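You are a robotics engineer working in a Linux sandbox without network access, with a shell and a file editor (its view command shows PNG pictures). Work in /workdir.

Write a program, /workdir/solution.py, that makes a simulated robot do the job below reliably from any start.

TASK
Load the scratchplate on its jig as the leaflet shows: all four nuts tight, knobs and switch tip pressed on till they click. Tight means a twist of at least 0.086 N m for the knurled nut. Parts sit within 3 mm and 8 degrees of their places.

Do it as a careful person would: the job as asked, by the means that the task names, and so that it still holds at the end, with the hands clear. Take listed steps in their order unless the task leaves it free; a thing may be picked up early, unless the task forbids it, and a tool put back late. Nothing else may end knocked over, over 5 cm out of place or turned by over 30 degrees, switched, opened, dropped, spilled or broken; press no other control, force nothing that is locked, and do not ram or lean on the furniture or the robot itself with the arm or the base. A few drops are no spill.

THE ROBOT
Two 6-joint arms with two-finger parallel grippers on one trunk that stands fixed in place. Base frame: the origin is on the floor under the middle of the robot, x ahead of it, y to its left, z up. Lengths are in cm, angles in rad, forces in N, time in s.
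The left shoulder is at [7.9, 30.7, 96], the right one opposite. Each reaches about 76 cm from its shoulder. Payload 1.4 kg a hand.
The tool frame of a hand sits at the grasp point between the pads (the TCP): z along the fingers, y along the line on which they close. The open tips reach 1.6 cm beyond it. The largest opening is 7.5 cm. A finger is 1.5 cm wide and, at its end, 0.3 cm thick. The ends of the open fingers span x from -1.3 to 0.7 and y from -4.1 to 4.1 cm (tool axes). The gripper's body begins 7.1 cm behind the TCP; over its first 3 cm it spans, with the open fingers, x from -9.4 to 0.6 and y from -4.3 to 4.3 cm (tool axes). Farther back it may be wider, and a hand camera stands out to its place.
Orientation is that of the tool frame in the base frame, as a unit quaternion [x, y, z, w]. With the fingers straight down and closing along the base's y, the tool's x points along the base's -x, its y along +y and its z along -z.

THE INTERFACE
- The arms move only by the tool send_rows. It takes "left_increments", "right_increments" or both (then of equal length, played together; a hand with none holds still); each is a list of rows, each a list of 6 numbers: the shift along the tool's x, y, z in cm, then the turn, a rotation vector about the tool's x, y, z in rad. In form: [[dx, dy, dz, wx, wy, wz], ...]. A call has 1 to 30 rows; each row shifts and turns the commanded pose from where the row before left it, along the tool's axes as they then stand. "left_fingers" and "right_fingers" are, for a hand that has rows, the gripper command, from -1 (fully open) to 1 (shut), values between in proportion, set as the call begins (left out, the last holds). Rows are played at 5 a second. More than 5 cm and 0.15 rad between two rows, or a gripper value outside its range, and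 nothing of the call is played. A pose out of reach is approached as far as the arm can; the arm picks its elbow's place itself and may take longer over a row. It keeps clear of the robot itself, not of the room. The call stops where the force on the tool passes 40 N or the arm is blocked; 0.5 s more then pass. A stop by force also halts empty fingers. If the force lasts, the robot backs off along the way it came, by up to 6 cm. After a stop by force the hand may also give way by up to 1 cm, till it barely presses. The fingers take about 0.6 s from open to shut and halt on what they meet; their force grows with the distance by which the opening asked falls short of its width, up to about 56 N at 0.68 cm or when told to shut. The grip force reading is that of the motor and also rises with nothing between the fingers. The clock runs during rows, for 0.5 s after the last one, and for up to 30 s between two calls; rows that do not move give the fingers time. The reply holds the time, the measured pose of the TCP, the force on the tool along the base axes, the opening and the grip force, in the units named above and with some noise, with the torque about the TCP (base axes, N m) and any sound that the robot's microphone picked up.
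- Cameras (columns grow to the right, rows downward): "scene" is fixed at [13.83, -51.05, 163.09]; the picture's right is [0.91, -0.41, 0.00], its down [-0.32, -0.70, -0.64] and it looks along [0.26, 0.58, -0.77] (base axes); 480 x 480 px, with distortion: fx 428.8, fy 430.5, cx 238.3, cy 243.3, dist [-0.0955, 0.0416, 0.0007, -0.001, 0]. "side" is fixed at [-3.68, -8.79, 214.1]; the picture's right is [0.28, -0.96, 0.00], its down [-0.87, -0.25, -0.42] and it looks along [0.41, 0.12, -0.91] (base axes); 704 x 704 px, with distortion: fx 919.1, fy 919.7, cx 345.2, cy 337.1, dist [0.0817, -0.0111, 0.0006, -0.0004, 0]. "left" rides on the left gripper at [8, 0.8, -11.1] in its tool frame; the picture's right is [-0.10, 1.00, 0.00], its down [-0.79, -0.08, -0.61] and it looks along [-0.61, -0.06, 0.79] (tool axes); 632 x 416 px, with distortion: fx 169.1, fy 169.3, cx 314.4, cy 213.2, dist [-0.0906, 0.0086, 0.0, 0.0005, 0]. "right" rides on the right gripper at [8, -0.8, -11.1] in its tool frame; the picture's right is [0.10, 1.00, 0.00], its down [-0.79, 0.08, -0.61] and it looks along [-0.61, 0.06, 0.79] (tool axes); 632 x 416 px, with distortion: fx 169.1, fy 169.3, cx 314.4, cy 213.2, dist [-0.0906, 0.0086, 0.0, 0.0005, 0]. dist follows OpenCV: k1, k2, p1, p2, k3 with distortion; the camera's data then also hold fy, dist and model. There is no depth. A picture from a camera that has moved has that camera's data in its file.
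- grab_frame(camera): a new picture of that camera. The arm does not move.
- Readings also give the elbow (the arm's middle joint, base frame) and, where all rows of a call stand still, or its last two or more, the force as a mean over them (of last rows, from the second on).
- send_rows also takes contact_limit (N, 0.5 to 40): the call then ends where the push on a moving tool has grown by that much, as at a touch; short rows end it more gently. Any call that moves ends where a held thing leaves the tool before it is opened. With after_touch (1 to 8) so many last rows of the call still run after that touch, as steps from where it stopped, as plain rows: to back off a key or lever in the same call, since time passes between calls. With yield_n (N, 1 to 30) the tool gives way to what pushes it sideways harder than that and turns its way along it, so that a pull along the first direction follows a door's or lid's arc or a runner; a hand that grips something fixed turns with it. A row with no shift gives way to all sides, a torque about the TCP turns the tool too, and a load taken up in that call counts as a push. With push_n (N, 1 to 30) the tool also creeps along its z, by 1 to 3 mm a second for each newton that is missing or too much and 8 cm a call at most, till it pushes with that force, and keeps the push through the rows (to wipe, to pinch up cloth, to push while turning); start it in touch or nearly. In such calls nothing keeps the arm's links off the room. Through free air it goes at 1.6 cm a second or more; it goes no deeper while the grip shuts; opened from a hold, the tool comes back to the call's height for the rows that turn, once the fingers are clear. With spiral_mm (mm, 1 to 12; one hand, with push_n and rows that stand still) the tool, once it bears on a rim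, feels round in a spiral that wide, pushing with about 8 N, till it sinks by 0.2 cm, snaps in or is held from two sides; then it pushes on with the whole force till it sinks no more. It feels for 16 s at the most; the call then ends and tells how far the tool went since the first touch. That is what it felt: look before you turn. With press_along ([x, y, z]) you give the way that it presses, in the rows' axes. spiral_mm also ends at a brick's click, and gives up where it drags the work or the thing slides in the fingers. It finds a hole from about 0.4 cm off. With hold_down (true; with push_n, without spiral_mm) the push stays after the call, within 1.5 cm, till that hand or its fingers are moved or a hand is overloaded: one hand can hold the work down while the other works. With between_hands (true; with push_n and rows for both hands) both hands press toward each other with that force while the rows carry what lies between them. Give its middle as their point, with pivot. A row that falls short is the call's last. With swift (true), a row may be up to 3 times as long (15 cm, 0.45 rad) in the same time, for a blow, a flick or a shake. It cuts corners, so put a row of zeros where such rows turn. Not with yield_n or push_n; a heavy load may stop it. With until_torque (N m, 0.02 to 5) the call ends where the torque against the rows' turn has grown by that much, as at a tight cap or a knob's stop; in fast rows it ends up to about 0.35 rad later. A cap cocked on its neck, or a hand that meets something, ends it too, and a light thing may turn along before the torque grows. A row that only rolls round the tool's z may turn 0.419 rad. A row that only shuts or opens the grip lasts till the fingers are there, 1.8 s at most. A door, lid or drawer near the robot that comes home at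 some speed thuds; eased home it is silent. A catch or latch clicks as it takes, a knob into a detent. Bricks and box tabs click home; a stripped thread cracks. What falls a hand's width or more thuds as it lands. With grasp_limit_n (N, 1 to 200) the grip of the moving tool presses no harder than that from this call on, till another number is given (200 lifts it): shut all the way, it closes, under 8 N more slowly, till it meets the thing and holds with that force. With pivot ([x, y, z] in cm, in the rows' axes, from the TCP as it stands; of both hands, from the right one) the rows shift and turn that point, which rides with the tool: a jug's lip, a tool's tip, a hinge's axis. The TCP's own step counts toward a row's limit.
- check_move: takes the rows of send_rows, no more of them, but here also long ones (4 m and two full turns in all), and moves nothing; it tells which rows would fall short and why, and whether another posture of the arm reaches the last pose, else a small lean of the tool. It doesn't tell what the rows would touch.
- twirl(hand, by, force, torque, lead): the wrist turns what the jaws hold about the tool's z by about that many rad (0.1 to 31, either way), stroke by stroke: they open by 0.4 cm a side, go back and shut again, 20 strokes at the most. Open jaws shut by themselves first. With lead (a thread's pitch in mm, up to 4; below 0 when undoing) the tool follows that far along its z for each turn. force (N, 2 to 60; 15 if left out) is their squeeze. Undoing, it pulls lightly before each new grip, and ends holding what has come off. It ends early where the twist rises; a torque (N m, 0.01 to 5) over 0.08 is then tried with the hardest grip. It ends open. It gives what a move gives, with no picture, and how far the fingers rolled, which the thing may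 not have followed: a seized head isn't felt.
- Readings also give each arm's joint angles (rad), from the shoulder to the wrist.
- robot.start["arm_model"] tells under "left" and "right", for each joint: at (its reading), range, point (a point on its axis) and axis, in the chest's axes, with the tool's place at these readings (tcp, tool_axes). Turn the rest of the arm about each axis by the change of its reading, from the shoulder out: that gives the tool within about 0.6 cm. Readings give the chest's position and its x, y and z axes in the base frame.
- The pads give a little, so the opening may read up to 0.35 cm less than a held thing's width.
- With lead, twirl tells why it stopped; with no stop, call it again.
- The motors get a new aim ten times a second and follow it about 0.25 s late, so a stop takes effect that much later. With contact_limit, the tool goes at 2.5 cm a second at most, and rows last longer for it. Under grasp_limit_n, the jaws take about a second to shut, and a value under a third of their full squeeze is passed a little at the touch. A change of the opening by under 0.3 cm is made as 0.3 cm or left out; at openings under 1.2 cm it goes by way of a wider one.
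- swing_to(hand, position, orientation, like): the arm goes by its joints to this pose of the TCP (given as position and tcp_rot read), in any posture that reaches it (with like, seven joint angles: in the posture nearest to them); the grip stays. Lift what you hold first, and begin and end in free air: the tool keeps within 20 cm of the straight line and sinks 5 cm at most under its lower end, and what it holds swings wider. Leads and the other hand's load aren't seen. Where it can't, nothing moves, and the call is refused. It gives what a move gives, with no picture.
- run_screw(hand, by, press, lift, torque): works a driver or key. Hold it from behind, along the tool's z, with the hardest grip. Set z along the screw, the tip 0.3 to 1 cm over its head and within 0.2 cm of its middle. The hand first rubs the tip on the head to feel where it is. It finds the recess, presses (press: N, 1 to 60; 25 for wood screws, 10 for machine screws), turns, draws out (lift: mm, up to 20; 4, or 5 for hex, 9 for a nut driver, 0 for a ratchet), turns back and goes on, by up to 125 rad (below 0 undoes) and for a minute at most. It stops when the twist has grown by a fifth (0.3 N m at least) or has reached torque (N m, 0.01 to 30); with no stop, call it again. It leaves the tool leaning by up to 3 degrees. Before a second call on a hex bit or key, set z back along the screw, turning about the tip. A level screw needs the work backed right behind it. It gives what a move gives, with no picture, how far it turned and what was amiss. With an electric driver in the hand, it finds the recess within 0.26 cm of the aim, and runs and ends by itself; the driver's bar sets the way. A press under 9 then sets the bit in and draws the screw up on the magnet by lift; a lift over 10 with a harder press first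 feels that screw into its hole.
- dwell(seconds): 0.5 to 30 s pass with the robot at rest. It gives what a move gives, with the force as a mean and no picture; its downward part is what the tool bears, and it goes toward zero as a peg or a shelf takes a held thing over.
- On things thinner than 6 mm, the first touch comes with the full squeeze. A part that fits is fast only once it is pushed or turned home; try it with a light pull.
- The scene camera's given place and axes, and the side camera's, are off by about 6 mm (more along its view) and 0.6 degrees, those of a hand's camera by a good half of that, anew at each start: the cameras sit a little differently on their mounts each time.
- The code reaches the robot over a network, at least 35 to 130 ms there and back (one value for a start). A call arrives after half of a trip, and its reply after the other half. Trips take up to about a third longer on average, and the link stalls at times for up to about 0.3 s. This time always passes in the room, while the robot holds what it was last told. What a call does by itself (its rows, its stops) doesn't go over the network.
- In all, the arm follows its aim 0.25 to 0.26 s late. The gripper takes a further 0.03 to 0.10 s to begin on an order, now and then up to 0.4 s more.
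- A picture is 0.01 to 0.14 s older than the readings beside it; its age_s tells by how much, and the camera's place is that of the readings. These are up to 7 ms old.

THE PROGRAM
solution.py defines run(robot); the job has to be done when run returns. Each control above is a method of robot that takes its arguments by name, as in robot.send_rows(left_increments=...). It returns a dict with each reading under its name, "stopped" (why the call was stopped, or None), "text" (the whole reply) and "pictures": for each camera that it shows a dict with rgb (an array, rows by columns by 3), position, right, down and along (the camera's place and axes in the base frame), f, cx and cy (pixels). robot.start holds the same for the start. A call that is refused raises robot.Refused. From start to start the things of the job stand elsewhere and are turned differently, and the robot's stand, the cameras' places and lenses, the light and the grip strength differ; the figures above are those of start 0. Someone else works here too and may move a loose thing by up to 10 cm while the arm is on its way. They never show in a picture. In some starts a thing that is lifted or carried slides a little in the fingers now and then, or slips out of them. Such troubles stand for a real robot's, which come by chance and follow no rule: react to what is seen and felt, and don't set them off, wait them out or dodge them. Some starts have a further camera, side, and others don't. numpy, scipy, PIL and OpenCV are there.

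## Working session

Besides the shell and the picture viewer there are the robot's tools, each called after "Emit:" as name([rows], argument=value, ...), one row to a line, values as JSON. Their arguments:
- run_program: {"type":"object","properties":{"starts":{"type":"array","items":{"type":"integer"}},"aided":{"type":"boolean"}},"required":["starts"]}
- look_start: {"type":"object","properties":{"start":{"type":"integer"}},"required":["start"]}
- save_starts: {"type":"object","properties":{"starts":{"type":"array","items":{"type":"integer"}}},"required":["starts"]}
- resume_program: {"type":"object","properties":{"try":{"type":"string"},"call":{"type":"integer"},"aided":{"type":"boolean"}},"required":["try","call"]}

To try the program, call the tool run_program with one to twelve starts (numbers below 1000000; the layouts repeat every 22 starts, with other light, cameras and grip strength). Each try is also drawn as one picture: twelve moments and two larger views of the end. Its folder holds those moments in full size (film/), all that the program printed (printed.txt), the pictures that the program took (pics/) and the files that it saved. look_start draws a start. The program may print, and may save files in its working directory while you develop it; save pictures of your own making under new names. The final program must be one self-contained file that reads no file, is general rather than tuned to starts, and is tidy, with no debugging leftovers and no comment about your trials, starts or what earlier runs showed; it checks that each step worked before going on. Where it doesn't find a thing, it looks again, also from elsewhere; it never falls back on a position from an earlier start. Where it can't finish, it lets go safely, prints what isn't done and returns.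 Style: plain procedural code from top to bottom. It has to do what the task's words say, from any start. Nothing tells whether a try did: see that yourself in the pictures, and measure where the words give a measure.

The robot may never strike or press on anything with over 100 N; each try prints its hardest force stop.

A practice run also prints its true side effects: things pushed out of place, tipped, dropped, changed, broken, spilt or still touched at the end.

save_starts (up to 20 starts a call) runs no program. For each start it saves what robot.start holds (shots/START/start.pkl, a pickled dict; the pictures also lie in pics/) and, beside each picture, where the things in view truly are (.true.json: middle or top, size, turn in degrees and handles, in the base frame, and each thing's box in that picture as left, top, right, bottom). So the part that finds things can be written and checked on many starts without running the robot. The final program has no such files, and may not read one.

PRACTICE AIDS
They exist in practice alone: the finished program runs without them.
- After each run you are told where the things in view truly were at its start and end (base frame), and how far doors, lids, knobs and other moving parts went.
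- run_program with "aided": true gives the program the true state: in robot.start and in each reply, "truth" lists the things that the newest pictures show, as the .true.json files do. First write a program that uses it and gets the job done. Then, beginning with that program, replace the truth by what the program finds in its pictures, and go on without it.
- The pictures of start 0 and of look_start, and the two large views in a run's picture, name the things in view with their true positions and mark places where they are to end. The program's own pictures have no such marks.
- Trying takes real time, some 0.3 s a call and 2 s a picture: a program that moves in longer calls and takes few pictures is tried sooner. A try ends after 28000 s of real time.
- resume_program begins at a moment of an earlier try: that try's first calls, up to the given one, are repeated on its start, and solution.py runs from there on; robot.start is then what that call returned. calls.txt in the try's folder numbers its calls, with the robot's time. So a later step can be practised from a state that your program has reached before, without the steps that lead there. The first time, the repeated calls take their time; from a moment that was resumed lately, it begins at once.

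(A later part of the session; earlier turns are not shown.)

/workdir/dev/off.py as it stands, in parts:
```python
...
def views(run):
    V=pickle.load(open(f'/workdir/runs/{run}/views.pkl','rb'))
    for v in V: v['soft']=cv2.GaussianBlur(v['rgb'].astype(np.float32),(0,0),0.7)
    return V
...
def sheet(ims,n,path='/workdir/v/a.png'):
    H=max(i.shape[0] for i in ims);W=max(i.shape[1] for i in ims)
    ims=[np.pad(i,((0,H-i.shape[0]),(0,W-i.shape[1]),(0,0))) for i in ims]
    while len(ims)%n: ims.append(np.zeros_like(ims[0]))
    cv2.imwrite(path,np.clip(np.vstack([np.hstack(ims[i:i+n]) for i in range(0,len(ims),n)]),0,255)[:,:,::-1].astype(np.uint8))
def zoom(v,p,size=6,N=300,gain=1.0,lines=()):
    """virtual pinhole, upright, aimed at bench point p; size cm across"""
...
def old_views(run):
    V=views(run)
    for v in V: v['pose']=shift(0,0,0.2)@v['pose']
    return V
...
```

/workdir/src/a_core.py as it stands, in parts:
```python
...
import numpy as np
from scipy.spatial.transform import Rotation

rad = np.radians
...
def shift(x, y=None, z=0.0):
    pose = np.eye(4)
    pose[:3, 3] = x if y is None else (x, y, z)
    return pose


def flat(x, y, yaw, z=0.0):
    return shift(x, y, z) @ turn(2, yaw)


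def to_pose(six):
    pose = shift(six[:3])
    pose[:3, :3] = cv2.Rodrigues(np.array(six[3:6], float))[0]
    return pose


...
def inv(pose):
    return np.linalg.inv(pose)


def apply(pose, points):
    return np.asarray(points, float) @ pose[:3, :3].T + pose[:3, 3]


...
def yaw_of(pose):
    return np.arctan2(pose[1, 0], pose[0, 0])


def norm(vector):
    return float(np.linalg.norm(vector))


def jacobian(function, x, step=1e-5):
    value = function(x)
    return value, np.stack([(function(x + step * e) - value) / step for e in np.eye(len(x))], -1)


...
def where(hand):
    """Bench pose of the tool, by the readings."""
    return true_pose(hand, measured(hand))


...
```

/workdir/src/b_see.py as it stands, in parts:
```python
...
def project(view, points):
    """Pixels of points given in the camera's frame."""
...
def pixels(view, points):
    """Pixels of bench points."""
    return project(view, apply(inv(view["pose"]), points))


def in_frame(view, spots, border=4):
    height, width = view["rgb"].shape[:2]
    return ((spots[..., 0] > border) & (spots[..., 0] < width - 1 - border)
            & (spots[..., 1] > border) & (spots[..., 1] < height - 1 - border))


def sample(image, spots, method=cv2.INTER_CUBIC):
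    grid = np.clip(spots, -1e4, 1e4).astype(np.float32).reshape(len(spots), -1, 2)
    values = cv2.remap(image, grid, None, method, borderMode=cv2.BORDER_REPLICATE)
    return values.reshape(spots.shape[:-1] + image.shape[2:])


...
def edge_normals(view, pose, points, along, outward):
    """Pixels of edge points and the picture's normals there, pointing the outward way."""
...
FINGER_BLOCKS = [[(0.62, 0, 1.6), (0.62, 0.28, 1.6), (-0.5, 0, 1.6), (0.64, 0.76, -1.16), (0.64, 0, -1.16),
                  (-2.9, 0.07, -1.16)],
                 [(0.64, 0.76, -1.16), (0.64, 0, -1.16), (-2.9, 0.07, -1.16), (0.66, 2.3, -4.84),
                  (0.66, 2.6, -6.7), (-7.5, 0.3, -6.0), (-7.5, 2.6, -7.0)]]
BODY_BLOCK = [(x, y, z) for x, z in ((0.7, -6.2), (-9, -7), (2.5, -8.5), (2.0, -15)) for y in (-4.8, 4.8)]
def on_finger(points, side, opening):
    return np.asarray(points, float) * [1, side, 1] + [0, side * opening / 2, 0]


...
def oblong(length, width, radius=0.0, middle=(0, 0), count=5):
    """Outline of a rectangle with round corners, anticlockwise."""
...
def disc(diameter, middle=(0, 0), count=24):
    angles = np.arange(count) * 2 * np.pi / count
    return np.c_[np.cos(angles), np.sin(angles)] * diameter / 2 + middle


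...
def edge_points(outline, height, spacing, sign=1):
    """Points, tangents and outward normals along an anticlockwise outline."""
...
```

Emit:
run_program(starts=[23,24,26,27,28,30,31,32,33,35,36,43], aided=true)

```text
start 23: the program ran to its end; ended at 37 s after 37 calls; force stops 0; side effects: none; picture: runs/008_start23/film.png
truly, at the start (base frame, cm): single-coil pickup middle [48.8, 32.6, 75.0], turned -69.0 degrees; pickup cap middle [43.8, 20.3, 74.9], turned -93.0 degrees; single-coil pickup middle [64.0, 40.6, 75.0], turned -89.0 degrees; pickup cap middle [56.0, 6.5, 74.9], turned 99.0 degrees; single-coil pickup middle [47.8, 14.7, 75.0], turned -95.0 degrees; pickup cap middle [46.0, 9.3, 74.9], turned -88.0 degrees; toggle switch middle [53.8, -9.5, 76.5], turned 54.0 degrees; potentiometer middle [51.9, -18.9, 75.8], turned 113.0 degrees; potentiometer middle [51.9, -3.5, 75.8], turned 4.0 degrees; output jack middle [40.4, -1.8, 75.5], turned -152.0 degrees; tortoiseshell scratchplate middle [64.8, -8.8, 75.3], turned -90.0 degrees; knurled nut middle [44.1, 3.6, 75.5], turned -90.0 degrees; knurled nut middle [44.1, -0.2, 75.5], turned -90.0 degrees; knurled nut middle [44.1, -4.0, 75.5], turned -90.0 degrees; knurled nut middle [44.1, -7.8, 75.5], turned -90.0 degrees; dome knob middle [53.5, 1.7, 74.9], turned -177.0 degrees
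truly, at the end (base frame, cm): single-coil pickup middle [48.8, 32.6, 75.0], turned -69.0 degrees; pickup cap middle [43.8, 20.3, 74.9], turned -93.0 degrees; single-coil pickup middle [64.0, 40.6, 75.0], turned -89.0 degrees; pickup cap middle [56.0, 6.5, 74.9], turned 99.0 degrees; single-coil pickup middle [47.8, 14.7, 75.0], turned -95.0 degrees; pickup cap middle [46.0, 9.3, 74.9], turned -88.0 degrees; toggle switch middle [53.8, -9.5, 76.5], turned 54.0 degrees; potentiometer middle [51.9, -18.9, 75.8], turned 113.0 degrees; potentiometer middle [51.9, -3.5, 75.8], turned 4.0 degrees; output jack middle [40.4, -1.8, 75.5], turned -152.0 degrees; tortoiseshell scratchplate middle [64.8, -8.8, 75.3], turned -90.0 degrees; knurled nut middle [44.1, 3.6, 75.5], turned -90.0 degrees; knurled nut middle [44.1, -0.2, 75.5], turned -90.0 degrees; knurled nut middle [44.1, -4.0, 75.5], turned -90.0 degrees; knurled nut middle [44.1, -7.8, 75.5], turned -90.0 degrees; dome knob middle [53.5, 1.7, 74.9], turned -177.0 degrees

start 24: the program ran to its end; ended at 41 s after 37 calls; force stops 0; side effects: none; picture: runs/008_start24/film.png
truly, at the start (base frame, cm): single-coil pickup middle [51.4, 35.7, 75.0], turned -145.0 degrees; pickup cap middle [44.7, 20.2, 74.9], turned -161.0 degrees; single-coil pickup middle [45.8, 28.2, 75.0], turned -84.0 degrees; pickup cap middle [45.3, 13.1, 74.9], turned -85.0 degrees; single-coil pickup middle [42.4, 38.1, 75.0], turned -134.0 degrees; pickup cap middle [51.6, 6.9, 74.9], turned -98.0 degrees; toggle switch middle [49.7, -5.9, 76.5], turned -130.0 degrees; potentiometer middle [54.1, 13.4, 75.8], turned 34.0 degrees; potentiometer middle [45.8, -20.0, 75.8], turned 76.0 degrees; output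 jack middle [48.2, -11.6, 75.5], turned 0.0 degrees; tortoiseshell scratchplate middle [65.8, -4.9, 75.3], turned -87.0 degrees; knurled nut middle [44.1, 3.6, 75.5], turned -90.0 degrees; knurled nut middle [44.1, -0.2, 75.5], turned -90.0 degrees; knurled nut middle [44.1, -4.0, 75.5], turned -90.0 degrees; knurled nut middle [44.1, -7.8, 75.5], turned -90.0 degrees; dome knob middle [54.0, -14.8, 74.9], turned 105.0 degrees
truly, at the end (base frame, cm): single-coil pickup middle [51.4, 35.7, 75.0], turned -145.0 degrees; pickup cap middle [44.7, 20.2, 74.9], turned -161.0 degrees; single-coil pickup middle [45.8, 28.2, 75.0], turned -84.0 degrees; pickup cap middle [45.3, 13.1, 74.9], turned -85.0 degrees; single-coil pickup middle [42.4, 38.1, 75.0], turned -134.0 degrees; pickup cap middle [51.6, 6.9, 74.9], turned -98.0 degrees; toggle switch middle [49.7, -5.9, 76.5], turned -130.0 degrees; potentiometer middle [54.1, 13.4, 75.8], turned 34.0 degrees; potentiometer middle [45.8, -20.0, 75.8], turned 76.0 degrees; output jack middle [48.2, -11.6, 75.5], turned 0.0 degrees; tortoiseshell scratchplate middle [65.8, -4.9, 75.3], turned -87.0 degrees; knurled nut middle [44.1, 3.6, 75.5], turned -90.0 degrees; knurled nut middle [44.1, -0.2, 75.5], turned -90.0 degrees; knurled nut middle [44.1, -4.0, 75.5], turned -90.0 degrees; knurled nut middle [44.1, -7.8, 75.5], turned -90.0 degrees; dome knob middle [54.0, -14.8, 74.9], turned 105.0 degrees

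start 26: the program ran to its end; ended at 37 s after 37 calls; force stops 0; side effects: none; picture: runs/008_start26/film.png
truly, at the start (base frame, cm): single-coil pickup middle [49.0, 36.3, 75.0], turned 102.0 degrees; pickup cap middle [45.4, 15.6, 74.9], turned 90.0 degrees; single-coil pickup middle [50.5, 28.5, 75.0], turned -90.0 degrees; pickup cap middle [40.2, 3.2, 74.9], turned 174.0 degrees; single-coil pickup middle [50.7, 23.9, 75.0], turned -91.0 degrees; pickup cap middle [52.3, 16.6, 74.9], turned -10.0 degrees; toggle switch middle [43.4, 31.8, 76.5], turned 170.0 degrees; potentiometer middle [45.8, 7.9, 75.8], turned -136.0 degrees; potentiometer middle [49.3, -15.7, 75.8], turned 158.0 degrees; output jack middle [53.9, 5.4, 75.5], turned 175.0 degrees; tortoiseshell scratchplate middle [64.8, -8.7, 75.3], turned -90.0 degrees; knurled nut middle [44.1, 3.6, 75.5], turned -90.0 degrees; knurled nut middle [44.1, -0.2, 75.5], turned -90.0 degrees; knurled nut middle [44.1, -4.0, 75.5], turned -90.0 degrees; knurled nut middle [44.1, -7.8, 75.5], turned -90.0 degrees; dome knob middle [68.1, 8.2, 74.9], turned -78.0 degrees
truly, at the end (base frame, cm): single-coil pickup middle [49.0, 36.3, 75.0], turned 102.0 degrees; pickup cap middle [45.4, 15.6, 74.9], turned 90.0 degrees; single-coil pickup middle [50.5, 28.5, 75.0], turned -90.0 degrees; pickup cap middle [40.2, 3.2, 74.9], turned 174.0 degrees; single-coil pickup middle [50.7, 23.9, 75.0], turned -91.0 degrees; pickup cap middle [52.3, 16.6, 74.9], turned -10.0 degrees; toggle switch middle [43.4, 31.8, 76.5], turned 170.0 degrees; potentiometer middle [45.8, 7.9, 75.8], turned -136.0 degrees; potentiometer middle [49.3, -15.7, 75.8], turned 158.0 degrees; output jack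 middle [53.9, 5.4, 75.5], turned 175.0 degrees; tortoiseshell scratchplate middle [64.8, -8.7, 75.3], turned -90.0 degrees; knurled nut middle [44.1, 3.6, 75.5], turned -90.0 degrees; knurled nut middle [44.1, -0.2, 75.5], turned -90.0 degrees; knurled nut middle [44.1, -4.0, 75.5], turned -90.0 degrees; knurled nut middle [44.1, -7.8, 75.5], turned -90.0 degrees; dome knob middle [68.1, 8.2, 74.9], turned -78.0 degrees

start 27: the program ran to its end; ended at 38 s after 37 calls; force stops 0; side effects: none; picture: runs/008_start27/film.png
truly, at the start (base frame, cm): single-coil pickup middle [44.3, 34.4, 75.0], turned -160.0 degrees; pickup cap middle [42.6, 19.7, 74.9], turned -69.0 degrees; single-coil pickup middle [38.7, 31.5, 75.0], turned 2.0 degrees; pickup cap middle [43.3, 14.2, 74.9], turned -95.0 degrees; single-coil pickup middle [39.7, 8.7, 75.0], turned 72.0 degrees; pickup cap middle [35.6, 20.8, 74.9], turned -175.0 degrees; toggle switch middle [45.2, 26.1, 76.5], turned 57.0 degrees; potentiometer middle [47.7, -3.0, 75.8], turned 70.0 degrees; potentiometer middle [41.5, -17.2, 75.8], turned 111.0 degrees; output jack middle [60.7, 6.9, 75.5], turned -117.0 degrees; tortoiseshell scratchplate middle [59.8, -8.8, 75.3], turned -90.0 degrees; knurled nut middle [39.1, 3.6, 75.5], turned -90.0 degrees; knurled nut middle [39.1, -0.2, 75.5], turned -90.0 degrees; knurled nut middle [39.1, -4.0, 75.5], turned -90.0 degrees; knurled nut middle [39.1, -7.8, 75.5], turned -90.0 degrees; dome knob middle [47.5, 3.4, 74.9], turned 46.0 degrees
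truly, at the end (base frame, cm): single-coil pickup middle [44.3, 34.4, 75.0], turned -160.0 degrees; pickup cap middle [42.6, 19.7, 74.9], turned -69.0 degrees; single-coil pickup middle [38.7, 31.5, 75.0], turned 2.0 degrees; pickup cap middle [43.3, 14.2, 74.9], turned -95.0 degrees; single-coil pickup middle [39.7, 8.7, 75.0], turned 72.0 degrees; pickup cap middle [35.6, 20.8, 74.9], turned -175.0 degrees; toggle switch middle [45.2, 26.1, 76.5], turned 57.0 degrees; potentiometer middle [47.7, -3.0, 75.8], turned 70.0 degrees; potentiometer middle [41.5, -17.2, 75.8], turned 111.0 degrees; output jack middle [60.7, 6.9, 75.5], turned -117.0 degrees; tortoiseshell scratchplate middle [59.8, -8.8, 75.3], turned -90.0 degrees; knurled nut middle [39.1, 3.6, 75.5], turned -90.0 degrees; knurled nut middle [39.1, -0.2, 75.5], turned -90.0 degrees; knurled nut middle [39.1, -4.0, 75.5], turned -90.0 degrees; knurled nut middle [39.1, -7.8, 75.5], turned -90.0 degrees; dome knob middle [47.5, 3.4, 74.9], turned 46.0 degrees

start 28: the program ran to its end; ended at 38 s after 37 calls; force stops 0; side effects: none; picture: runs/008_start28/film.png
truly, at the start (base frame, cm): single-coil pickup middle [43.5, 37.0, 75.0], turned -13.0 degrees; pickup cap middle [49.6, 17.9, 74.9], turned 82.0 degrees; single-coil pickup middle [47.0, 28.4, 75.0], turned -93.0 degrees; pickup cap middle [70.3, 7.6, 74.9], turned 68.0 degrees; single-coil pickup middle [47.9, 22.8, 75.0], turned 94.0 degrees; pickup cap middle [43.3, 10.9, 74.9], turned 127.0 degrees; toggle switch middle [49.7, 34.6, 76.5], turned 90.0 degrees; potentiometer middle [55.2, 7.2, 75.8], turned -30.0 degrees; potentiometer middle [49.1, 1.5, 75.8], turned -13.0 degrees; output jack middle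 [43.5, -20.7, 75.5], turned -116.0 degrees; tortoiseshell scratchplate middle [64.0, -8.9, 75.3], turned -90.0 degrees; knurled nut middle [44.1, 3.6, 75.5], turned -90.0 degrees; knurled nut middle [44.1, -0.2, 75.5], turned -90.0 degrees; knurled nut middle [44.1, -4.0, 75.5], turned -90.0 degrees; knurled nut middle [44.1, -7.8, 75.5], turned -90.0 degrees; dome knob middle [51.5, -13.0, 74.9], turned -144.0 degrees
truly, at the end (base frame, cm): single-coil pickup middle [43.5, 37.0, 75.0], turned -13.0 degrees; pickup cap middle [49.6, 17.9, 74.9], turned 82.0 degrees; single-coil pickup middle [47.0, 28.4, 75.0], turned -93.0 degrees; pickup cap middle [70.3, 7.6, 74.9], turned 68.0 degrees; single-coil pickup middle [47.9, 22.8, 75.0], turned 94.0 degrees; pickup cap middle [43.3, 10.9, 74.9], turned 127.0 degrees; toggle switch middle [49.7, 34.6, 76.5], turned 90.0 degrees; potentiometer middle [55.2, 7.2, 75.8], turned -30.0 degrees; potentiometer middle [49.1, 1.5, 75.8], turned -13.0 degrees; output jack middle [43.5, -20.7, 75.5], turned -116.0 degrees; tortoiseshell scratchplate middle [64.0, -8.9, 75.3], turned -90.0 degrees; knurled nut middle [44.1, 3.6, 75.5], turned -90.0 degrees; knurled nut middle [44.1, -0.2, 75.5], turned -90.0 degrees; knurled nut middle [44.1, -4.0, 75.5], turned -90.0 degrees; knurled nut middle [44.1, -7.8, 75.5], turned -90.0 degrees; dome knob middle [51.5, -13.0, 74.9], turned -144.0 degrees

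start 30: the program ran to its end; ended at 44 s after 37 calls; force stops 0; side effects: none; picture: runs/008_start30/film.png
truly, at the start (base frame, cm): single-coil pickup middle [38.3, 41.4, 75.0], turned -11.0 degrees; pickup cap middle [25.5, 22.7, 74.9], turned -11.0 degrees; single-coil pickup middle [29.1, 43.4, 75.0], turned 88.0 degrees; pickup cap middle [33.0, 19.4, 74.9], turned -106.0 degrees; single-coil pickup middle [37.3, 27.9, 75.0], turned -3.0 degrees; pickup cap middle [35.0, 14.7, 74.9], turned -83.0 degrees; toggle switch middle [30.6, 25.3, 76.5], turned -31.0 degrees; potentiometer middle [23.8, 32.1, 75.8], turned 3.0 degrees; potentiometer middle [37.8, 8.5, 75.8], turned -67.0 degrees; output jack middle [35.9, 3.5, 75.5], turned 72.0 degrees; tortoiseshell scratchplate middle [52.1, -2.6, 75.3], turned -97.0 degrees; knurled nut middle [29.1, 8.6, 75.5], turned -90.0 degrees; knurled nut middle [29.1, 4.8, 75.5], turned -90.0 degrees; knurled nut middle [29.1, 1.0, 75.5], turned -90.0 degrees; knurled nut middle [29.1, -2.8, 75.5], turned -90.0 degrees; dome knob middle [24.7, -4.7, 74.9], turned -170.0 degrees
truly, at the end (base frame, cm): single-coil pickup middle [38.3, 41.4, 75.0], turned -11.0 degrees; pickup cap middle [25.5, 22.7, 74.9], turned -11.0 degrees; single-coil pickup middle [29.1, 43.4, 75.0], turned 88.0 degrees; pickup cap middle [33.0, 19.4, 74.9], turned -106.0 degrees; single-coil pickup middle [37.3, 27.9, 75.0], turned -3.0 degrees; pickup cap middle [35.0, 14.7, 74.9], turned -83.0 degrees; toggle switch middle [30.6, 25.3, 76.5], turned -31.0 degrees; potentiometer middle [23.8, 32.1, 75.8], turned 3.0 degrees; potentiometer middle [37.8, 8.5, 75.8], turned -67.0 degrees; output jack middle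 [35.9, 3.5, 75.5], turned 72.0 degrees; tortoiseshell scratchplate middle [52.1, -2.6, 75.3], turned -97.0 degrees; knurled nut middle [29.1, 8.6, 75.5], turned -90.0 degrees; knurled nut middle [29.1, 4.8, 75.5], turned -90.0 degrees; knurled nut middle [29.1, 1.0, 75.5], turned -90.0 degrees; knurled nut middle [29.1, -2.8, 75.5], turned -90.0 degrees; dome knob middle [24.7, -4.7, 74.9], turned -170.0 degrees

start 31: the program ran to its end; ended at 38 s after 37 calls; force stops 0; side effects: none; picture: runs/008_start31/film.png
truly, at the start (base frame, cm): single-coil pickup middle [43.8, 43.7, 75.0], turned -165.0 degrees; pickup cap middle [57.3, 43.2, 74.9], turned 115.0 degrees; single-coil pickup middle [40.4, 10.1, 75.0], turned 2.0 degrees; pickup cap middle [45.1, 21.5, 74.9], turned -68.0 degrees; single-coil pickup middle [51.4, 28.2, 75.0], turned -89.0 degrees; pickup cap middle [49.1, 15.9, 74.9], turned -76.0 degrees; toggle switch middle [51.5, 36.0, 76.5], turned 19.0 degrees; potentiometer middle [53.3, 23.0, 75.8], turned -61.0 degrees; potentiometer middle [66.4, 12.4, 75.8], turned 77.0 degrees; output jack middle [47.7, -15.8, 75.5], turned -3.0 degrees; tortoiseshell scratchplate middle [64.8, -3.8, 75.3], turned -90.0 degrees; knurled nut middle [44.1, 8.6, 75.5], turned -90.0 degrees; knurled nut middle [44.1, 4.8, 75.5], turned -90.0 degrees; knurled nut middle [44.1, 1.0, 75.5], turned -90.0 degrees; knurled nut middle [44.1, -2.8, 75.5], turned -90.0 degrees; dome knob middle [50.0, 8.8, 74.9], turned 61.0 degrees
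truly, at the end (base frame, cm): single-coil pickup middle [43.8, 43.7, 75.0], turned -165.0 degrees; pickup cap middle [57.3, 43.2, 74.9], turned 115.0 degrees; single-coil pickup middle [40.4, 10.1, 75.0], turned 2.0 degrees; pickup cap middle [45.1, 21.5, 74.9], turned -68.0 degrees; single-coil pickup middle [51.4, 28.2, 75.0], turned -89.0 degrees; pickup cap middle [49.1, 15.9, 74.9], turned -76.0 degrees; toggle switch middle [51.5, 36.0, 76.5], turned 19.0 degrees; potentiometer middle [53.3, 23.0, 75.8], turned -61.0 degrees; potentiometer middle [66.4, 12.4, 75.8], turned 77.0 degrees; output jack middle [47.7, -15.8, 75.5], turned -3.0 degrees; tortoiseshell scratchplate middle [64.8, -3.8, 75.3], turned -90.0 degrees; knurled nut middle [44.1, 8.6, 75.5], turned -90.0 degrees; knurled nut middle [44.1, 4.8, 75.5], turned -90.0 degrees; knurled nut middle [44.1, 1.0, 75.5], turned -90.0 degrees; knurled nut middle [44.1, -2.8, 75.5], turned -90.0 degrees; dome knob middle [50.0, 8.8, 74.9], turned 61.0 degrees

start 32: the program ran to its end; ended at 42 s after 37 calls; force stops 0; side effects: none; picture: runs/008_start32/film.png
truly, at the start (base frame, cm): single-coil pickup middle [36.1, 40.2, 75.0], turned -90.0 degrees; pickup cap middle [35.7, 34.2, 74.9], turned -128.0 degrees; single-coil pickup middle [37.6, 16.8, 75.0], turned -94.0 degrees; pickup cap middle [42.0, 45.1, 74.9], turned 109.0 degrees; single-coil pickup middle [37.1, 25.8, 75.0], turned -113.0 degrees; pickup cap middle [36.5, -13.9, 74.9], turned 180.0 degrees; toggle switch middle [47.8, 12.3, 76.5], turned -2.0 degrees; potentiometer middle [41.3, 10.8, 75.8], turned -159.0 degrees; potentiometer middle [57.4, 12.2, 75.8], turned 50.0 degrees; output jack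 middle [37.7, 0.9, 75.5], turned 163.0 degrees; tortoiseshell scratchplate middle [54.8, -3.8, 75.3], turned -90.0 degrees; knurled nut middle [34.1, 8.6, 75.5], turned -90.0 degrees; knurled nut middle [34.1, 4.8, 75.5], turned -90.0 degrees; knurled nut middle [34.1, 1.0, 75.5], turned -90.0 degrees; knurled nut middle [34.1, -2.8, 75.5], turned -90.0 degrees; dome knob middle [30.2, -10.8, 74.9], turned 84.0 degrees
truly, at the end (base frame, cm): single-coil pickup middle [36.1, 40.2, 75.0], turned -90.0 degrees; pickup cap middle [35.7, 34.2, 74.9], turned -128.0 degrees; single-coil pickup middle [37.6, 16.8, 75.0], turned -94.0 degrees; pickup cap middle [42.0, 45.1, 74.9], turned 109.0 degrees; single-coil pickup middle [37.1, 25.8, 75.0], turned -113.0 degrees; pickup cap middle [36.5, -13.9, 74.9], turned 180.0 degrees; toggle switch middle [47.8, 12.3, 76.5], turned -2.0 degrees; potentiometer middle [41.3, 10.8, 75.8], turned -159.0 degrees; potentiometer middle [57.4, 12.2, 75.8], turned 50.0 degrees; output jack middle [37.7, 0.9, 75.5], turned 163.0 degrees; tortoiseshell scratchplate middle [54.8, -3.8, 75.3], turned -90.0 degrees; knurled nut middle [34.1, 8.6, 75.5], turned -90.0 degrees; knurled nut middle [34.1, 4.8, 75.5], turned -90.0 degrees; knurled nut middle [34.1, 1.0, 75.5], turned -90.0 degrees; knurled nut middle [34.1, -2.8, 75.5], turned -90.0 degrees; dome knob middle [30.2, -10.8, 74.9], turned 84.0 degrees

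start 33: the program ran to its end; ended at 35 s after 37 calls; force stops 0; side effects: none; picture: runs/008_start33/film.png
truly, at the start (base frame, cm): single-coil pickup middle [48.4, 36.8, 75.0], turned -59.0 degrees; pickup cap middle [48.1, 7.0, 74.9], turned 1.0 degrees; single-coil pickup middle [49.1, 29.7, 75.0], turned -89.0 degrees; pickup cap middle [50.1, 15.9, 74.9], turned 87.0 degrees; single-coil pickup middle [48.8, 24.5, 75.0], turned -92.0 degrees; pickup cap middle [54.7, -12.1, 74.9], turned 58.0 degrees; toggle switch middle [39.9, 23.7, 76.5], turned 29.0 degrees; potentiometer middle [41.8, 17.2, 75.8], turned -13.0 degrees; potentiometer middle [51.6, -19.0, 75.8], turned 143.0 degrees; output jack middle [53.5, 4.3, 75.5], turned 115.0 degrees; tortoiseshell scratchplate middle [69.2, -8.7, 75.3], turned -89.0 degrees; knurled nut middle [44.1, 3.6, 75.5], turned -90.0 degrees; knurled nut middle [44.1, -0.2, 75.5], turned -90.0 degrees; knurled nut middle [44.1, -4.0, 75.5], turned -90.0 degrees; knurled nut middle [44.1, -7.8, 75.5], turned -90.0 degrees; dome knob middle [42.8, -17.0, 74.9], turned -9.0 degrees
truly, at the end (base frame, cm): single-coil pickup middle [48.4, 36.8, 75.0], turned -59.0 degrees; pickup cap middle [48.1, 7.0, 74.9], turned 1.0 degrees; single-coil pickup middle [49.1, 29.7, 75.0], turned -89.0 degrees; pickup cap middle [50.1, 15.9, 74.9], turned 87.0 degrees; single-coil pickup middle [48.8, 24.5, 75.0], turned -92.0 degrees; pickup cap middle [54.7, -12.1, 74.9], turned 58.0 degrees; toggle switch middle [39.9, 23.7, 76.5], turned 29.0 degrees; potentiometer middle [41.8, 17.2, 75.8], turned -13.0 degrees; potentiometer middle [51.6, -19.0, 75.8], turned 143.0 degrees; output jack middle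 [53.5, 4.3, 75.5], turned 115.0 degrees; tortoiseshell scratchplate middle [69.2, -8.7, 75.3], turned -89.0 degrees; knurled nut middle [44.1, 3.6, 75.5], turned -90.0 degrees; knurled nut middle [44.1, -0.2, 75.5], turned -90.0 degrees; knurled nut middle [44.1, -4.0, 75.5], turned -90.0 degrees; knurled nut middle [44.1, -7.8, 75.5], turned -90.0 degrees; dome knob middle [42.8, -17.0, 74.9], turned -9.0 degrees

start 35: the program ran to its end; ended at 37 s after 37 calls; force stops 0; side effects: none; picture: runs/008_start35/film.png
truly, at the start (base frame, cm): single-coil pickup middle [52.6, 36.7, 75.0], turned 174.0 degrees; pickup cap middle [43.4, 37.0, 74.9], turned -143.0 degrees; single-coil pickup middle [50.4, 12.3, 75.0], turned -89.0 degrees; pickup cap middle [49.8, 28.4, 74.9], turned 91.0 degrees; single-coil pickup middle [47.5, 22.1, 75.0], turned 60.0 degrees; pickup cap middle [41.9, 11.0, 74.9], turned -24.0 degrees; toggle switch middle [50.3, 3.9, 76.5], turned 32.0 degrees; potentiometer middle [40.0, 2.9, 75.8], turned 4.0 degrees; potentiometer middle [51.5, -8.7, 75.8], turned 7.0 degrees; output jack middle [54.1, -20.0, 75.5], turned -134.0 degrees; tortoiseshell scratchplate middle [66.6, -7.7, 75.3], turned -88.0 degrees; knurled nut middle [44.1, 3.6, 75.5], turned -90.0 degrees; knurled nut middle [44.1, -0.2, 75.5], turned -90.0 degrees; knurled nut middle [44.1, -4.0, 75.5], turned -90.0 degrees; knurled nut middle [44.1, -7.8, 75.5], turned -90.0 degrees; dome knob middle [39.7, -9.5, 74.9], turned -79.0 degrees
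truly, at the end (base frame, cm): single-coil pickup middle [52.6, 36.7, 75.0], turned 174.0 degrees; pickup cap middle [43.4, 37.0, 74.9], turned -143.0 degrees; single-coil pickup middle [50.4, 12.3, 75.0], turned -89.0 degrees; pickup cap middle [49.8, 28.4, 74.9], turned 91.0 degrees; single-coil pickup middle [47.5, 22.1, 75.0], turned 60.0 degrees; pickup cap middle [41.9, 11.0, 74.9], turned -24.0 degrees; toggle switch middle [50.3, 3.9, 76.5], turned 32.0 degrees; potentiometer middle [40.0, 2.9, 75.8], turned 4.0 degrees; potentiometer middle [51.5, -8.7, 75.8], turned 7.0 degrees; output jack middle [54.1, -20.0, 75.5], turned -134.0 degrees; tortoiseshell scratchplate middle [66.6, -7.7, 75.3], turned -88.0 degrees; knurled nut middle [44.1, 3.6, 75.5], turned -90.0 degrees; knurled nut middle [44.1, -0.2, 75.5], turned -90.0 degrees; knurled nut middle [44.1, -4.0, 75.5], turned -90.0 degrees; knurled nut middle [44.1, -7.8, 75.5], turned -90.0 degrees; dome knob middle [39.7, -9.5, 74.9], turned -79.0 degrees

start 36: the program ran to its end; ended at 39 s after 37 calls; force stops 0; side effects: none; picture: runs/008_start36/film.png
truly, at the start (base frame, cm): single-coil pickup middle [39.5, 39.1, 75.0], turned 118.0 degrees; pickup cap middle [37.3, 20.7, 74.9], turned -101.0 degrees; single-coil pickup middle [30.4, 39.3, 75.0], turned 176.0 degrees; pickup cap middle [38.7, 13.4, 74.9], turned -96.0 degrees; single-coil pickup middle [38.5, 28.6, 75.0], turned -79.0 degrees; pickup cap middle [40.9, 7.2, 74.9], turned -70.0 degrees; toggle switch middle [44.6, -6.6, 76.5], turned -110.0 degrees; potentiometer middle [38.8, -0.9, 75.8], turned 82.0 degrees; potentiometer middle [38.5, -6.0, 75.8], turned -122.0 degrees; output jack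 middle [44.0, -11.6, 75.5], turned 98.0 degrees; tortoiseshell scratchplate middle [56.5, -7.6, 75.3], turned -92.0 degrees; knurled nut middle [34.1, 3.6, 75.5], turned -90.0 degrees; knurled nut middle [34.1, -0.2, 75.5], turned -90.0 degrees; knurled nut middle [34.1, -4.0, 75.5], turned -90.0 degrees; knurled nut middle [34.1, -7.8, 75.5], turned -90.0 degrees; dome knob middle [38.7, -16.0, 74.9], turned -75.0 degrees
truly, at the end (base frame, cm): single-coil pickup middle [39.5, 39.1, 75.0], turned 118.0 degrees; pickup cap middle [37.3, 20.7, 74.9], turned -101.0 degrees; single-coil pickup middle [30.4, 39.3, 75.0], turned 176.0 degrees; pickup cap middle [38.7, 13.4, 74.9], turned -96.0 degrees; single-coil pickup middle [38.5, 28.6, 75.0], turned -79.0 degrees; pickup cap middle [40.9, 7.2, 74.9], turned -70.0 degrees; toggle switch middle [44.6, -6.6, 76.5], turned -110.0 degrees; potentiometer middle [38.8, -0.9, 75.8], turned 82.0 degrees; potentiometer middle [38.5, -6.0, 75.8], turned -122.0 degrees; output jack middle [44.0, -11.6, 75.5], turned 98.0 degrees; tortoiseshell scratchplate middle [56.5, -7.6, 75.3], turned -92.0 degrees; knurled nut middle [34.1, 3.6, 75.5], turned -90.0 degrees; knurled nut middle [34.1, -0.2, 75.5], turned -90.0 degrees; knurled nut middle [34.1, -4.0, 75.5], turned -90.0 degrees; knurled nut middle [34.1, -7.8, 75.5], turned -90.0 degrees; dome knob middle [38.7, -16.0, 74.9], turned -75.0 degrees

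start 43: the program ran to its end; ended at 39 s after 37 calls; force stops 0; side effects: none; picture: runs/008_start43/film.png
truly, at the start (base frame, cm): single-coil pickup middle [49.0, 38.7, 75.0], turned 83.0 degrees; pickup cap middle [36.0, 35.1, 74.9], turned -175.0 degrees; single-coil pickup middle [46.2, 29.2, 75.0], turned -98.0 degrees; pickup cap middle [39.7, 18.5, 74.9], turned 127.0 degrees; single-coil pickup middle [42.3, 23.8, 75.0], turned -90.0 degrees; pickup cap middle [38.4, 10.7, 74.9], turned -14.0 degrees; toggle switch middle [46.7, -5.9, 76.5], turned -81.0 degrees; potentiometer middle [47.4, -18.9, 75.8], turned 28.0 degrees; potentiometer middle [41.2, -20.2, 75.8], turned 91.0 degrees; output jack middle [46.9, 16.2, 75.5], turned 149.0 degrees; tortoiseshell scratchplate middle [59.8, -8.7, 75.3], turned -90.0 degrees; knurled nut middle [39.1, 3.6, 75.5], turned -90.0 degrees; knurled nut middle [39.1, -0.2, 75.5], turned -90.0 degrees; knurled nut middle [39.1, -4.0, 75.5], turned -90.0 degrees; knurled nut middle [39.1, -7.8, 75.5], turned -90.0 degrees; dome knob middle [52.2, 7.3, 74.9], turned -40.0 degrees
truly, at the end (base frame, cm): single-coil pickup middle [49.0, 38.7, 75.0], turned 83.0 degrees; pickup cap middle [36.0, 35.1, 74.9], turned -175.0 degrees; single-coil pickup middle [46.2, 29.2, 75.0], turned -98.0 degrees; pickup cap middle [39.7, 18.5, 74.9], turned 127.0 degrees; single-coil pickup middle [42.3, 23.8, 75.0], turned -90.0 degrees; pickup cap middle [38.4, 10.7, 74.9], turned -14.0 degrees; toggle switch middle [46.7, -5.9, 76.5], turned -81.0 degrees; potentiometer middle [47.4, -18.9, 75.8], turned 28.0 degrees; potentiometer middle [41.2, -20.2, 75.8], turned 91.0 degrees; output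 jack middle [46.9, 16.2, 75.5], turned 149.0 degrees; tortoiseshell scratchplate middle [59.8, -8.7, 75.3], turned -90.0 degrees; knurled nut middle [39.1, 3.6, 75.5], turned -90.0 degrees; knurled nut middle [39.1, -0.2, 75.5], turned -90.0 degrees; knurled nut middle [39.1, -4.0, 75.5], turned -90.0 degrees; knurled nut middle [39.1, -7.8, 75.5], turned -90.0 degrees; dome knob middle [52.2, 7.3, 74.9], turned -40.0 degrees
```

```bash
cd /workdir; cat > src/c_parts.py <<'EOF'


# ------------------------------------------------------------------- parts

def prism(outline, bottom, top, sharp=False):
    """An upright convex solid: its bounding planes and points along its edges."""
    rim = edge_points(outline, 0.0, 0.3)
    sides = np.roll(outline, -1, 0) - outline
    normals = np.c_[sides[:, 1], -sides[:, 0]] / np.linalg.norm(sides, axis=1, keepdims=True)
    planes = np.vstack([np.c_[normals, np.zeros(len(normals)), -(normals * outline).sum(1)],
                        [[0, 0, 1, -top], [0, 0, -1, bottom]]])
    return dict(outline=outline, bottom=bottom, top=top, rim=rim, planes=planes, sharp=sharp)


def stadium(length, width):
    return oblong(length, width, width / 2, count=6)


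def rod(diameter, bottom, top):
    return prism(disc(diameter, count=max(12, int(diameter * 11))), bottom, top)


def box(length, width, bottom, top, middle=(0, 0)):
    return prism(oblong(length, width, 0, middle), bottom, top, True)


SHAPES = {
    "pickup": [prism(stadium(8.3, 2.35), 0, 0.2), prism(stadium(6.3, 1.25), 0.2, 1.6), prism(stadium(6.6, 1.45), 1.6, 1.8)],
    "cap": [prism(stadium(7.0, 1.8), 0, 1.8)],
    "switch": [box(1.6, 1.8, 0, 2.5), rod(0.9, 2.5, 3.3), rod(0.4, 3.3, 5.0)],
    "pot": [rod(2.4, 0, 1.3), box(0.9, 1.6, 0, 1.3, (-1.45, 0)), rod(0.85, 1.3, 2.2), rod(0.6, 2.2, 3.7)],
    "jack": [box(2.4, 1.9, 0, 2.2), rod(0.9, 2.2, 3.1)],
    "nut": [rod(1.55, 0, 0.4)],
    "knob": [rod(1.9, 0, 1.5)],
    "tip": [rod(0.7, 0, 1.5)],
}


def moved_planes(planes, pose):
    return planes @ inv(pose)


def hull_planes(points):
    return np.unique(ConvexHull(points).equations.round(5), axis=0)


def behind(points, eye, planes, margin=0.03):
    """Which points a convex solid hides from the eye."""
    start, end = points @ planes[:, :3].T + planes[:, 3] + margin, planes[:, :3] @ eye + planes[:, 3] + margin
    share = start / np.where(abs(start - end) < 1e-9, 1e-9, start - end)
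    enter = np.where(start > 0, np.where(end > 0, 2, share), 0).max(1)
    leave = np.where((start <= 0) & (end > 0), share, 1).min(1)
    return enter < leave


def seen_edges(shape, eye):
    """Points, tangents and outward normals of a shape's edges that show from an eye, in its frame."""
    rows = []
    for solid in shape:
        rim = solid["rim"]
        facing = ((eye - rim[:, 0]) * rim[:, 2]).sum(1) > 0
        for height, way in ((solid["top"], 1), (solid["bottom"], -1)):
            edge = rim[facing | (way * (eye[2] - height) > 0)].copy()
            edge[:, 0, 2] = height
            rows.append(edge)
        front = solid["planes"][:-2] @ np.append(eye, 1) > 0
        count = max(1, int((solid["top"] - solid["bottom"]) / 0.25))
        heights = solid["bottom"] + (np.arange(count) + 1) / (count + 1) * (solid["top"] - solid["bottom"])
        for k in np.flatnonzero((front != np.roll(front, 1)) | (front & solid["sharp"])):
            outward = solid["planes"][k, :3] + solid["planes"][:-2][k - 1, :3]
            rows.append([[[*solid["outline"][k], z], [0, 0, 1], outward] for z in heights])
    rows = np.vstack(rows)
    for solid in shape if len(shape) > 1 else ():
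        rows = rows[~behind(rows[:, 0], eye, solid["planes"])]
    return rows


def hand_solids(view):
    """The hand's own solids in a view, as planes in the bench frame."""
    tool = view["pose"] @ inv(view["mount"])
    blocks = [on_finger(block, side, view["opening"]) for block in FINGER_BLOCKS for side in (1, -1)]
    return [moved_planes(hull_planes(block), tool) for block in blocks + [BODY_BLOCK]]


def shown_edges(view, shape, pose, others=()):
    """Edges of a shape at a bench pose that neither the hand nor other solids hide in a view."""
    eye = view["pose"][:3, 3]
    rows = shape if isinstance(shape, np.ndarray) else seen_edges(shape, apply(inv(pose), eye))
    points = apply(pose, rows[:, 0])
    if "solids" not in view:
        view["solids"] = hand_solids(view)
    keep = in_frame(view, pixels(view, points)) & (apply(inv(view["pose"]), points)[:, 2] > 1)
    for planes in view["solids"]:
        keep &= ~behind(points, eye, planes, -0.1)
    for planes in others:
        keep &= ~behind(points, eye, planes)
    return rows[keep]


def contrast(view):
    """The picture with its dark tones spread, and the local direction of its edges."""
    if "tones" not in view:
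        view["tones"] = 110 * np.log(view["soft"] + 25)
        across, down = (cv2.Sobel(view["tones"], -1, *order) / 8 for order in ((1, 0), (0, 1)))
        grain = np.dstack([(across ** 2 - down ** 2).mean(2), 2 * (across * down).mean(2), (across ** 2 + down ** 2).mean(2)])
        grain = cv2.GaussianBlur(grain, (0, 0), 0.6)
        view["grain"] = grain[..., :2] / (grain[..., 2:] + 16)
    return view["tones"], view["grain"]


def edge_agreement(view, spots, normals):
    """From -1 to 1 for each spot: how well an edge of the picture runs across the normal there."""
    grain = sample(contrast(view)[1], spots, cv2.INTER_LINEAR)
    return grain[..., 0] * (normals[:, 0] ** 2 - normals[:, 1] ** 2) + grain[..., 1] * 2 * normals[:, 0] * normals[:, 1]


def search_pose(views, shape, poses, others=()):
    """The best of many poses, all near the middle one, by the edges in the views."""
    middle, total, count = poses[len(poses) // 2], np.zeros(len(poses)), 0
    for view in views:
        rows = shown_edges(view, shape, middle, others)
        if len(rows) > 5:
            into = inv(view["pose"]) @ poses
            normals = edge_normals(view, into[len(poses) // 2], *rows.transpose(1, 0, 2))[1]
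            spots = project(view, np.einsum("kij,nj->kni", into[:, :3, :3], rows[:, 0]) + into[:, None, :3, 3])
            total += edge_agreement(view, spots, normals).sum(1)
            count += len(rows)
    return poses[np.argmax(total)], total.max() / (count + 10)


def nearest_edges(view, spots, normals, span):
    """The strongest change of colour along each normal: how far off it is, and its strength."""
    steps = np.arange(-span - 1, span + 1.01, 0.5)
    along = normals[:, ::-1] * [1, -1]
    line = spots[:, None] + steps[None, :, None] * normals[:, None]
    profile = sum(sample(contrast(view)[0], line + k * along[:, None]) for k in (-0.7, 0.7)) / 2
    change, steps = profile[:, 2:] - profile[:, :-2], steps[1:-1]
    strength = np.sqrt((change ** 2).mean(2))
    peaks = (strength[:, 1:-1] >= strength[:, :-2]) & (strength[:, 1:-1] >= strength[:, 2:])
    best = 1 + np.argmax(peaks * np.minimum(strength[:, 1:-1], 25) * np.exp(-(steps[1:-1] / span) ** 2), 1)
    before, peak, after = (strength[np.arange(len(best)), best + k] for k in (-1, 0, 1))
    offset = steps[best] + 0.5 * np.clip(0.5 * (before - after) / np.minimum(before - 2 * peak + after, -1e-6), -1, 1)
    rise = change[np.arange(len(best)), best].mean(1)
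    return offset + PART_BLEED * np.tanh(rise / 20), np.where(peaks.any(1), peak, 0)


PART_BLEED = 0.4


def fit_pose(views, shape, pose, spread, others=(), frame=None, spans=(2.5, 2, 1.5, 1.5)):
    """Refine a shape's pose by its edges. spread: how far it may be off, along and about the frame's axes."""
    frame = pose if frame is None else frame
    spread, offset = np.maximum(spread, 1e-4), np.zeros(6)

    def placed(six):
        return frame @ to_pose(six) @ inv(frame) @ pose

    for span in spans:
        found = []
        for view in views:
            rows = shown_edges(view, shape, placed(offset), others)
            if len(rows) > 5:
                spots, normals = edge_normals(view, inv(view["pose"]) @ placed(offset), *rows.transpose(1, 0, 2))
                away, strength = nearest_edges(view, spots, normals, span)
                found.append((view, rows[:, 0], spots + away[:, None] * normals, normals, strength))
        if not found:
            return pose, 0.0
        trust = np.concatenate([np.clip((strength - 2.5) / 8, 0, 1) for *_, strength in found])

        def misses(six):
            return np.concatenate([((pixels(view, apply(placed(six), points)) - seen) * normals).sum(1)
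                                   for view, points, seen, normals, _ in found])

        for _ in range(2):
            miss, slope = jacobian(misses, offset)
            weight = 2 * trust / (1 + (miss / (span / 3.5)) ** 2)
            offset = offset - np.linalg.solve(slope.T @ (weight[:, None] * slope) + np.diag(spread ** -2),
                                              slope.T @ (weight * miss) + offset / spread ** 2)
    return placed(offset), float((trust * (abs(miss) < 0.6)).sum() / (len(miss) + 5))
EOF
sed -i 's/^from scipy.spatial.transform import Rotation/from scipy.spatial import ConvexHull\nfrom scipy.spatial.transform import Rotation/' src/a_core.py
cat >> dev/off.py <<'EOF'
def zoom_fit(v,shape,pose,size=6,N=300,gain=1.3,others=(),at=None):
    rows=shown_edges(v,shape,pose,others)
    p=apply(pose,[0,0,0 if isinstance(shape,np.ndarray) else max(s['top'] for s in shape)/2]) if at is None else np.array(at,float)
    im=zoom(v,p,size,N,gain)
    c=v['pose'][:3,3];z=(p-c)/norm(p-c);x=np.cross(z,[0,0,1.]);x/=norm(x);y=np.cross(z,x)
    d=apply(pose,rows[:,0])-c;k=norm(p-c)/(d@z);uv=np.c_[d@x*k,d@y*k]*N/size+N/2-.5
    for q in uv: cv2.circle(im,tuple(np.round(q*16).astype(int)),14,(255,0,255),-1,cv2.LINE_AA,4)
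    return im
YAW0={'pickup':90,'cap':90,'switch':90,'pot':90,'jack':90,'nut':0,'knob':0}
NAME={'coil':'pickup','pickup cap':'cap','switch':'switch','potent':'pot','jack':'jack','nut':'nut','knob':'knob','plate':'plate'}
def truths(v,run=None):
    out=[]
    T=v['truth'] if run is None else [t for w in run for t in (w['truth'] or [])]
    for t in {tuple(t['centre']):t for t in T}.values():
        k=[b for a,b in NAME.items() if a in t['name']][0]
        out.append((k,inv(v['bench'])@flat(t['centre'][0],t['centre'][1],rad(t['yaw']+90),t['foot_top_z'][0])))
    return out
EOF
cat > dev/dims.py <<'EOF'
exec(open('/workdir/dev/off.py').read())
V=old_views('006_start0')
T=truths(V[0],V)
def near(kind,p): return min([P for k,P in T if k==kind],key=lambda P:norm(P[:2,3]-p))
ims=[]
for kind,p,idx,s in (('pickup',(-17.5,5),(9,),10),('cap',(-18.8,-5.5),(10,),9),('switch',(-5,-16),(12,),6.5),('pot',(-14.5,-29),(13,),5.5),('pot',(-14.5,-37),(14,),5.5),('jack',(-12,-21),(15,),5.5),('nut',(-21,-20),(16,),4),('knob',(-16,-42),(17,),4)):
    P=near(kind,p); VV=[V[i] for i in idx]
    g=np.arange(-2,2.01,0.1)
    P,sc=search_pose(VV,SHAPES[kind],np.array([shift(x,y,0)@P for x in g for y in g]))
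    P,q=fit_pose(VV,SHAPES[kind],P,np.array([.3,.3,.05,0,0,.1]))
    print(kind,sc,q,P[:3,3],np.degrees(yaw_of(P)))
    ims.append(zoom_fit(VV[0],SHAPES[kind],P,s,400,1.5))
sheet(ims,4)
EOF
python3 dev/dims.py
```

```text
pickup 0.6830978086512967 0.609107494354248 [-17.252   6.078   0.056] -13.519653282392522
cap 0.7362688943561483 0.8509219288825989 [-18.595  -4.47    0.062] -8.747453195702999
switch 0.3545772192006395 0.37528544664382935 [ -4.641 -15.242  -0.   ] 88.25070460061632
pot 0.39780620114003284 0.4142621159553528 [-14.142 -27.654  -0.009] 109.40468626571779
pot 0.332141988014471 0.4484725594520569 [-14.408 -36.426  -0.001] 170.63600728557716
jack 0.5614390785160178 0.5954869985580444 [-11.44  -20.116  -0.058] -100.51171678648493
nut 0.5151704203606083 0.6506218910217285 [-20.6   -19.39    1.305] 0.723212816220985
knob 0.7021645553559469 0.7659574747085571 [-16.16  -41.269  -0.   ] 31.095963582298296
```

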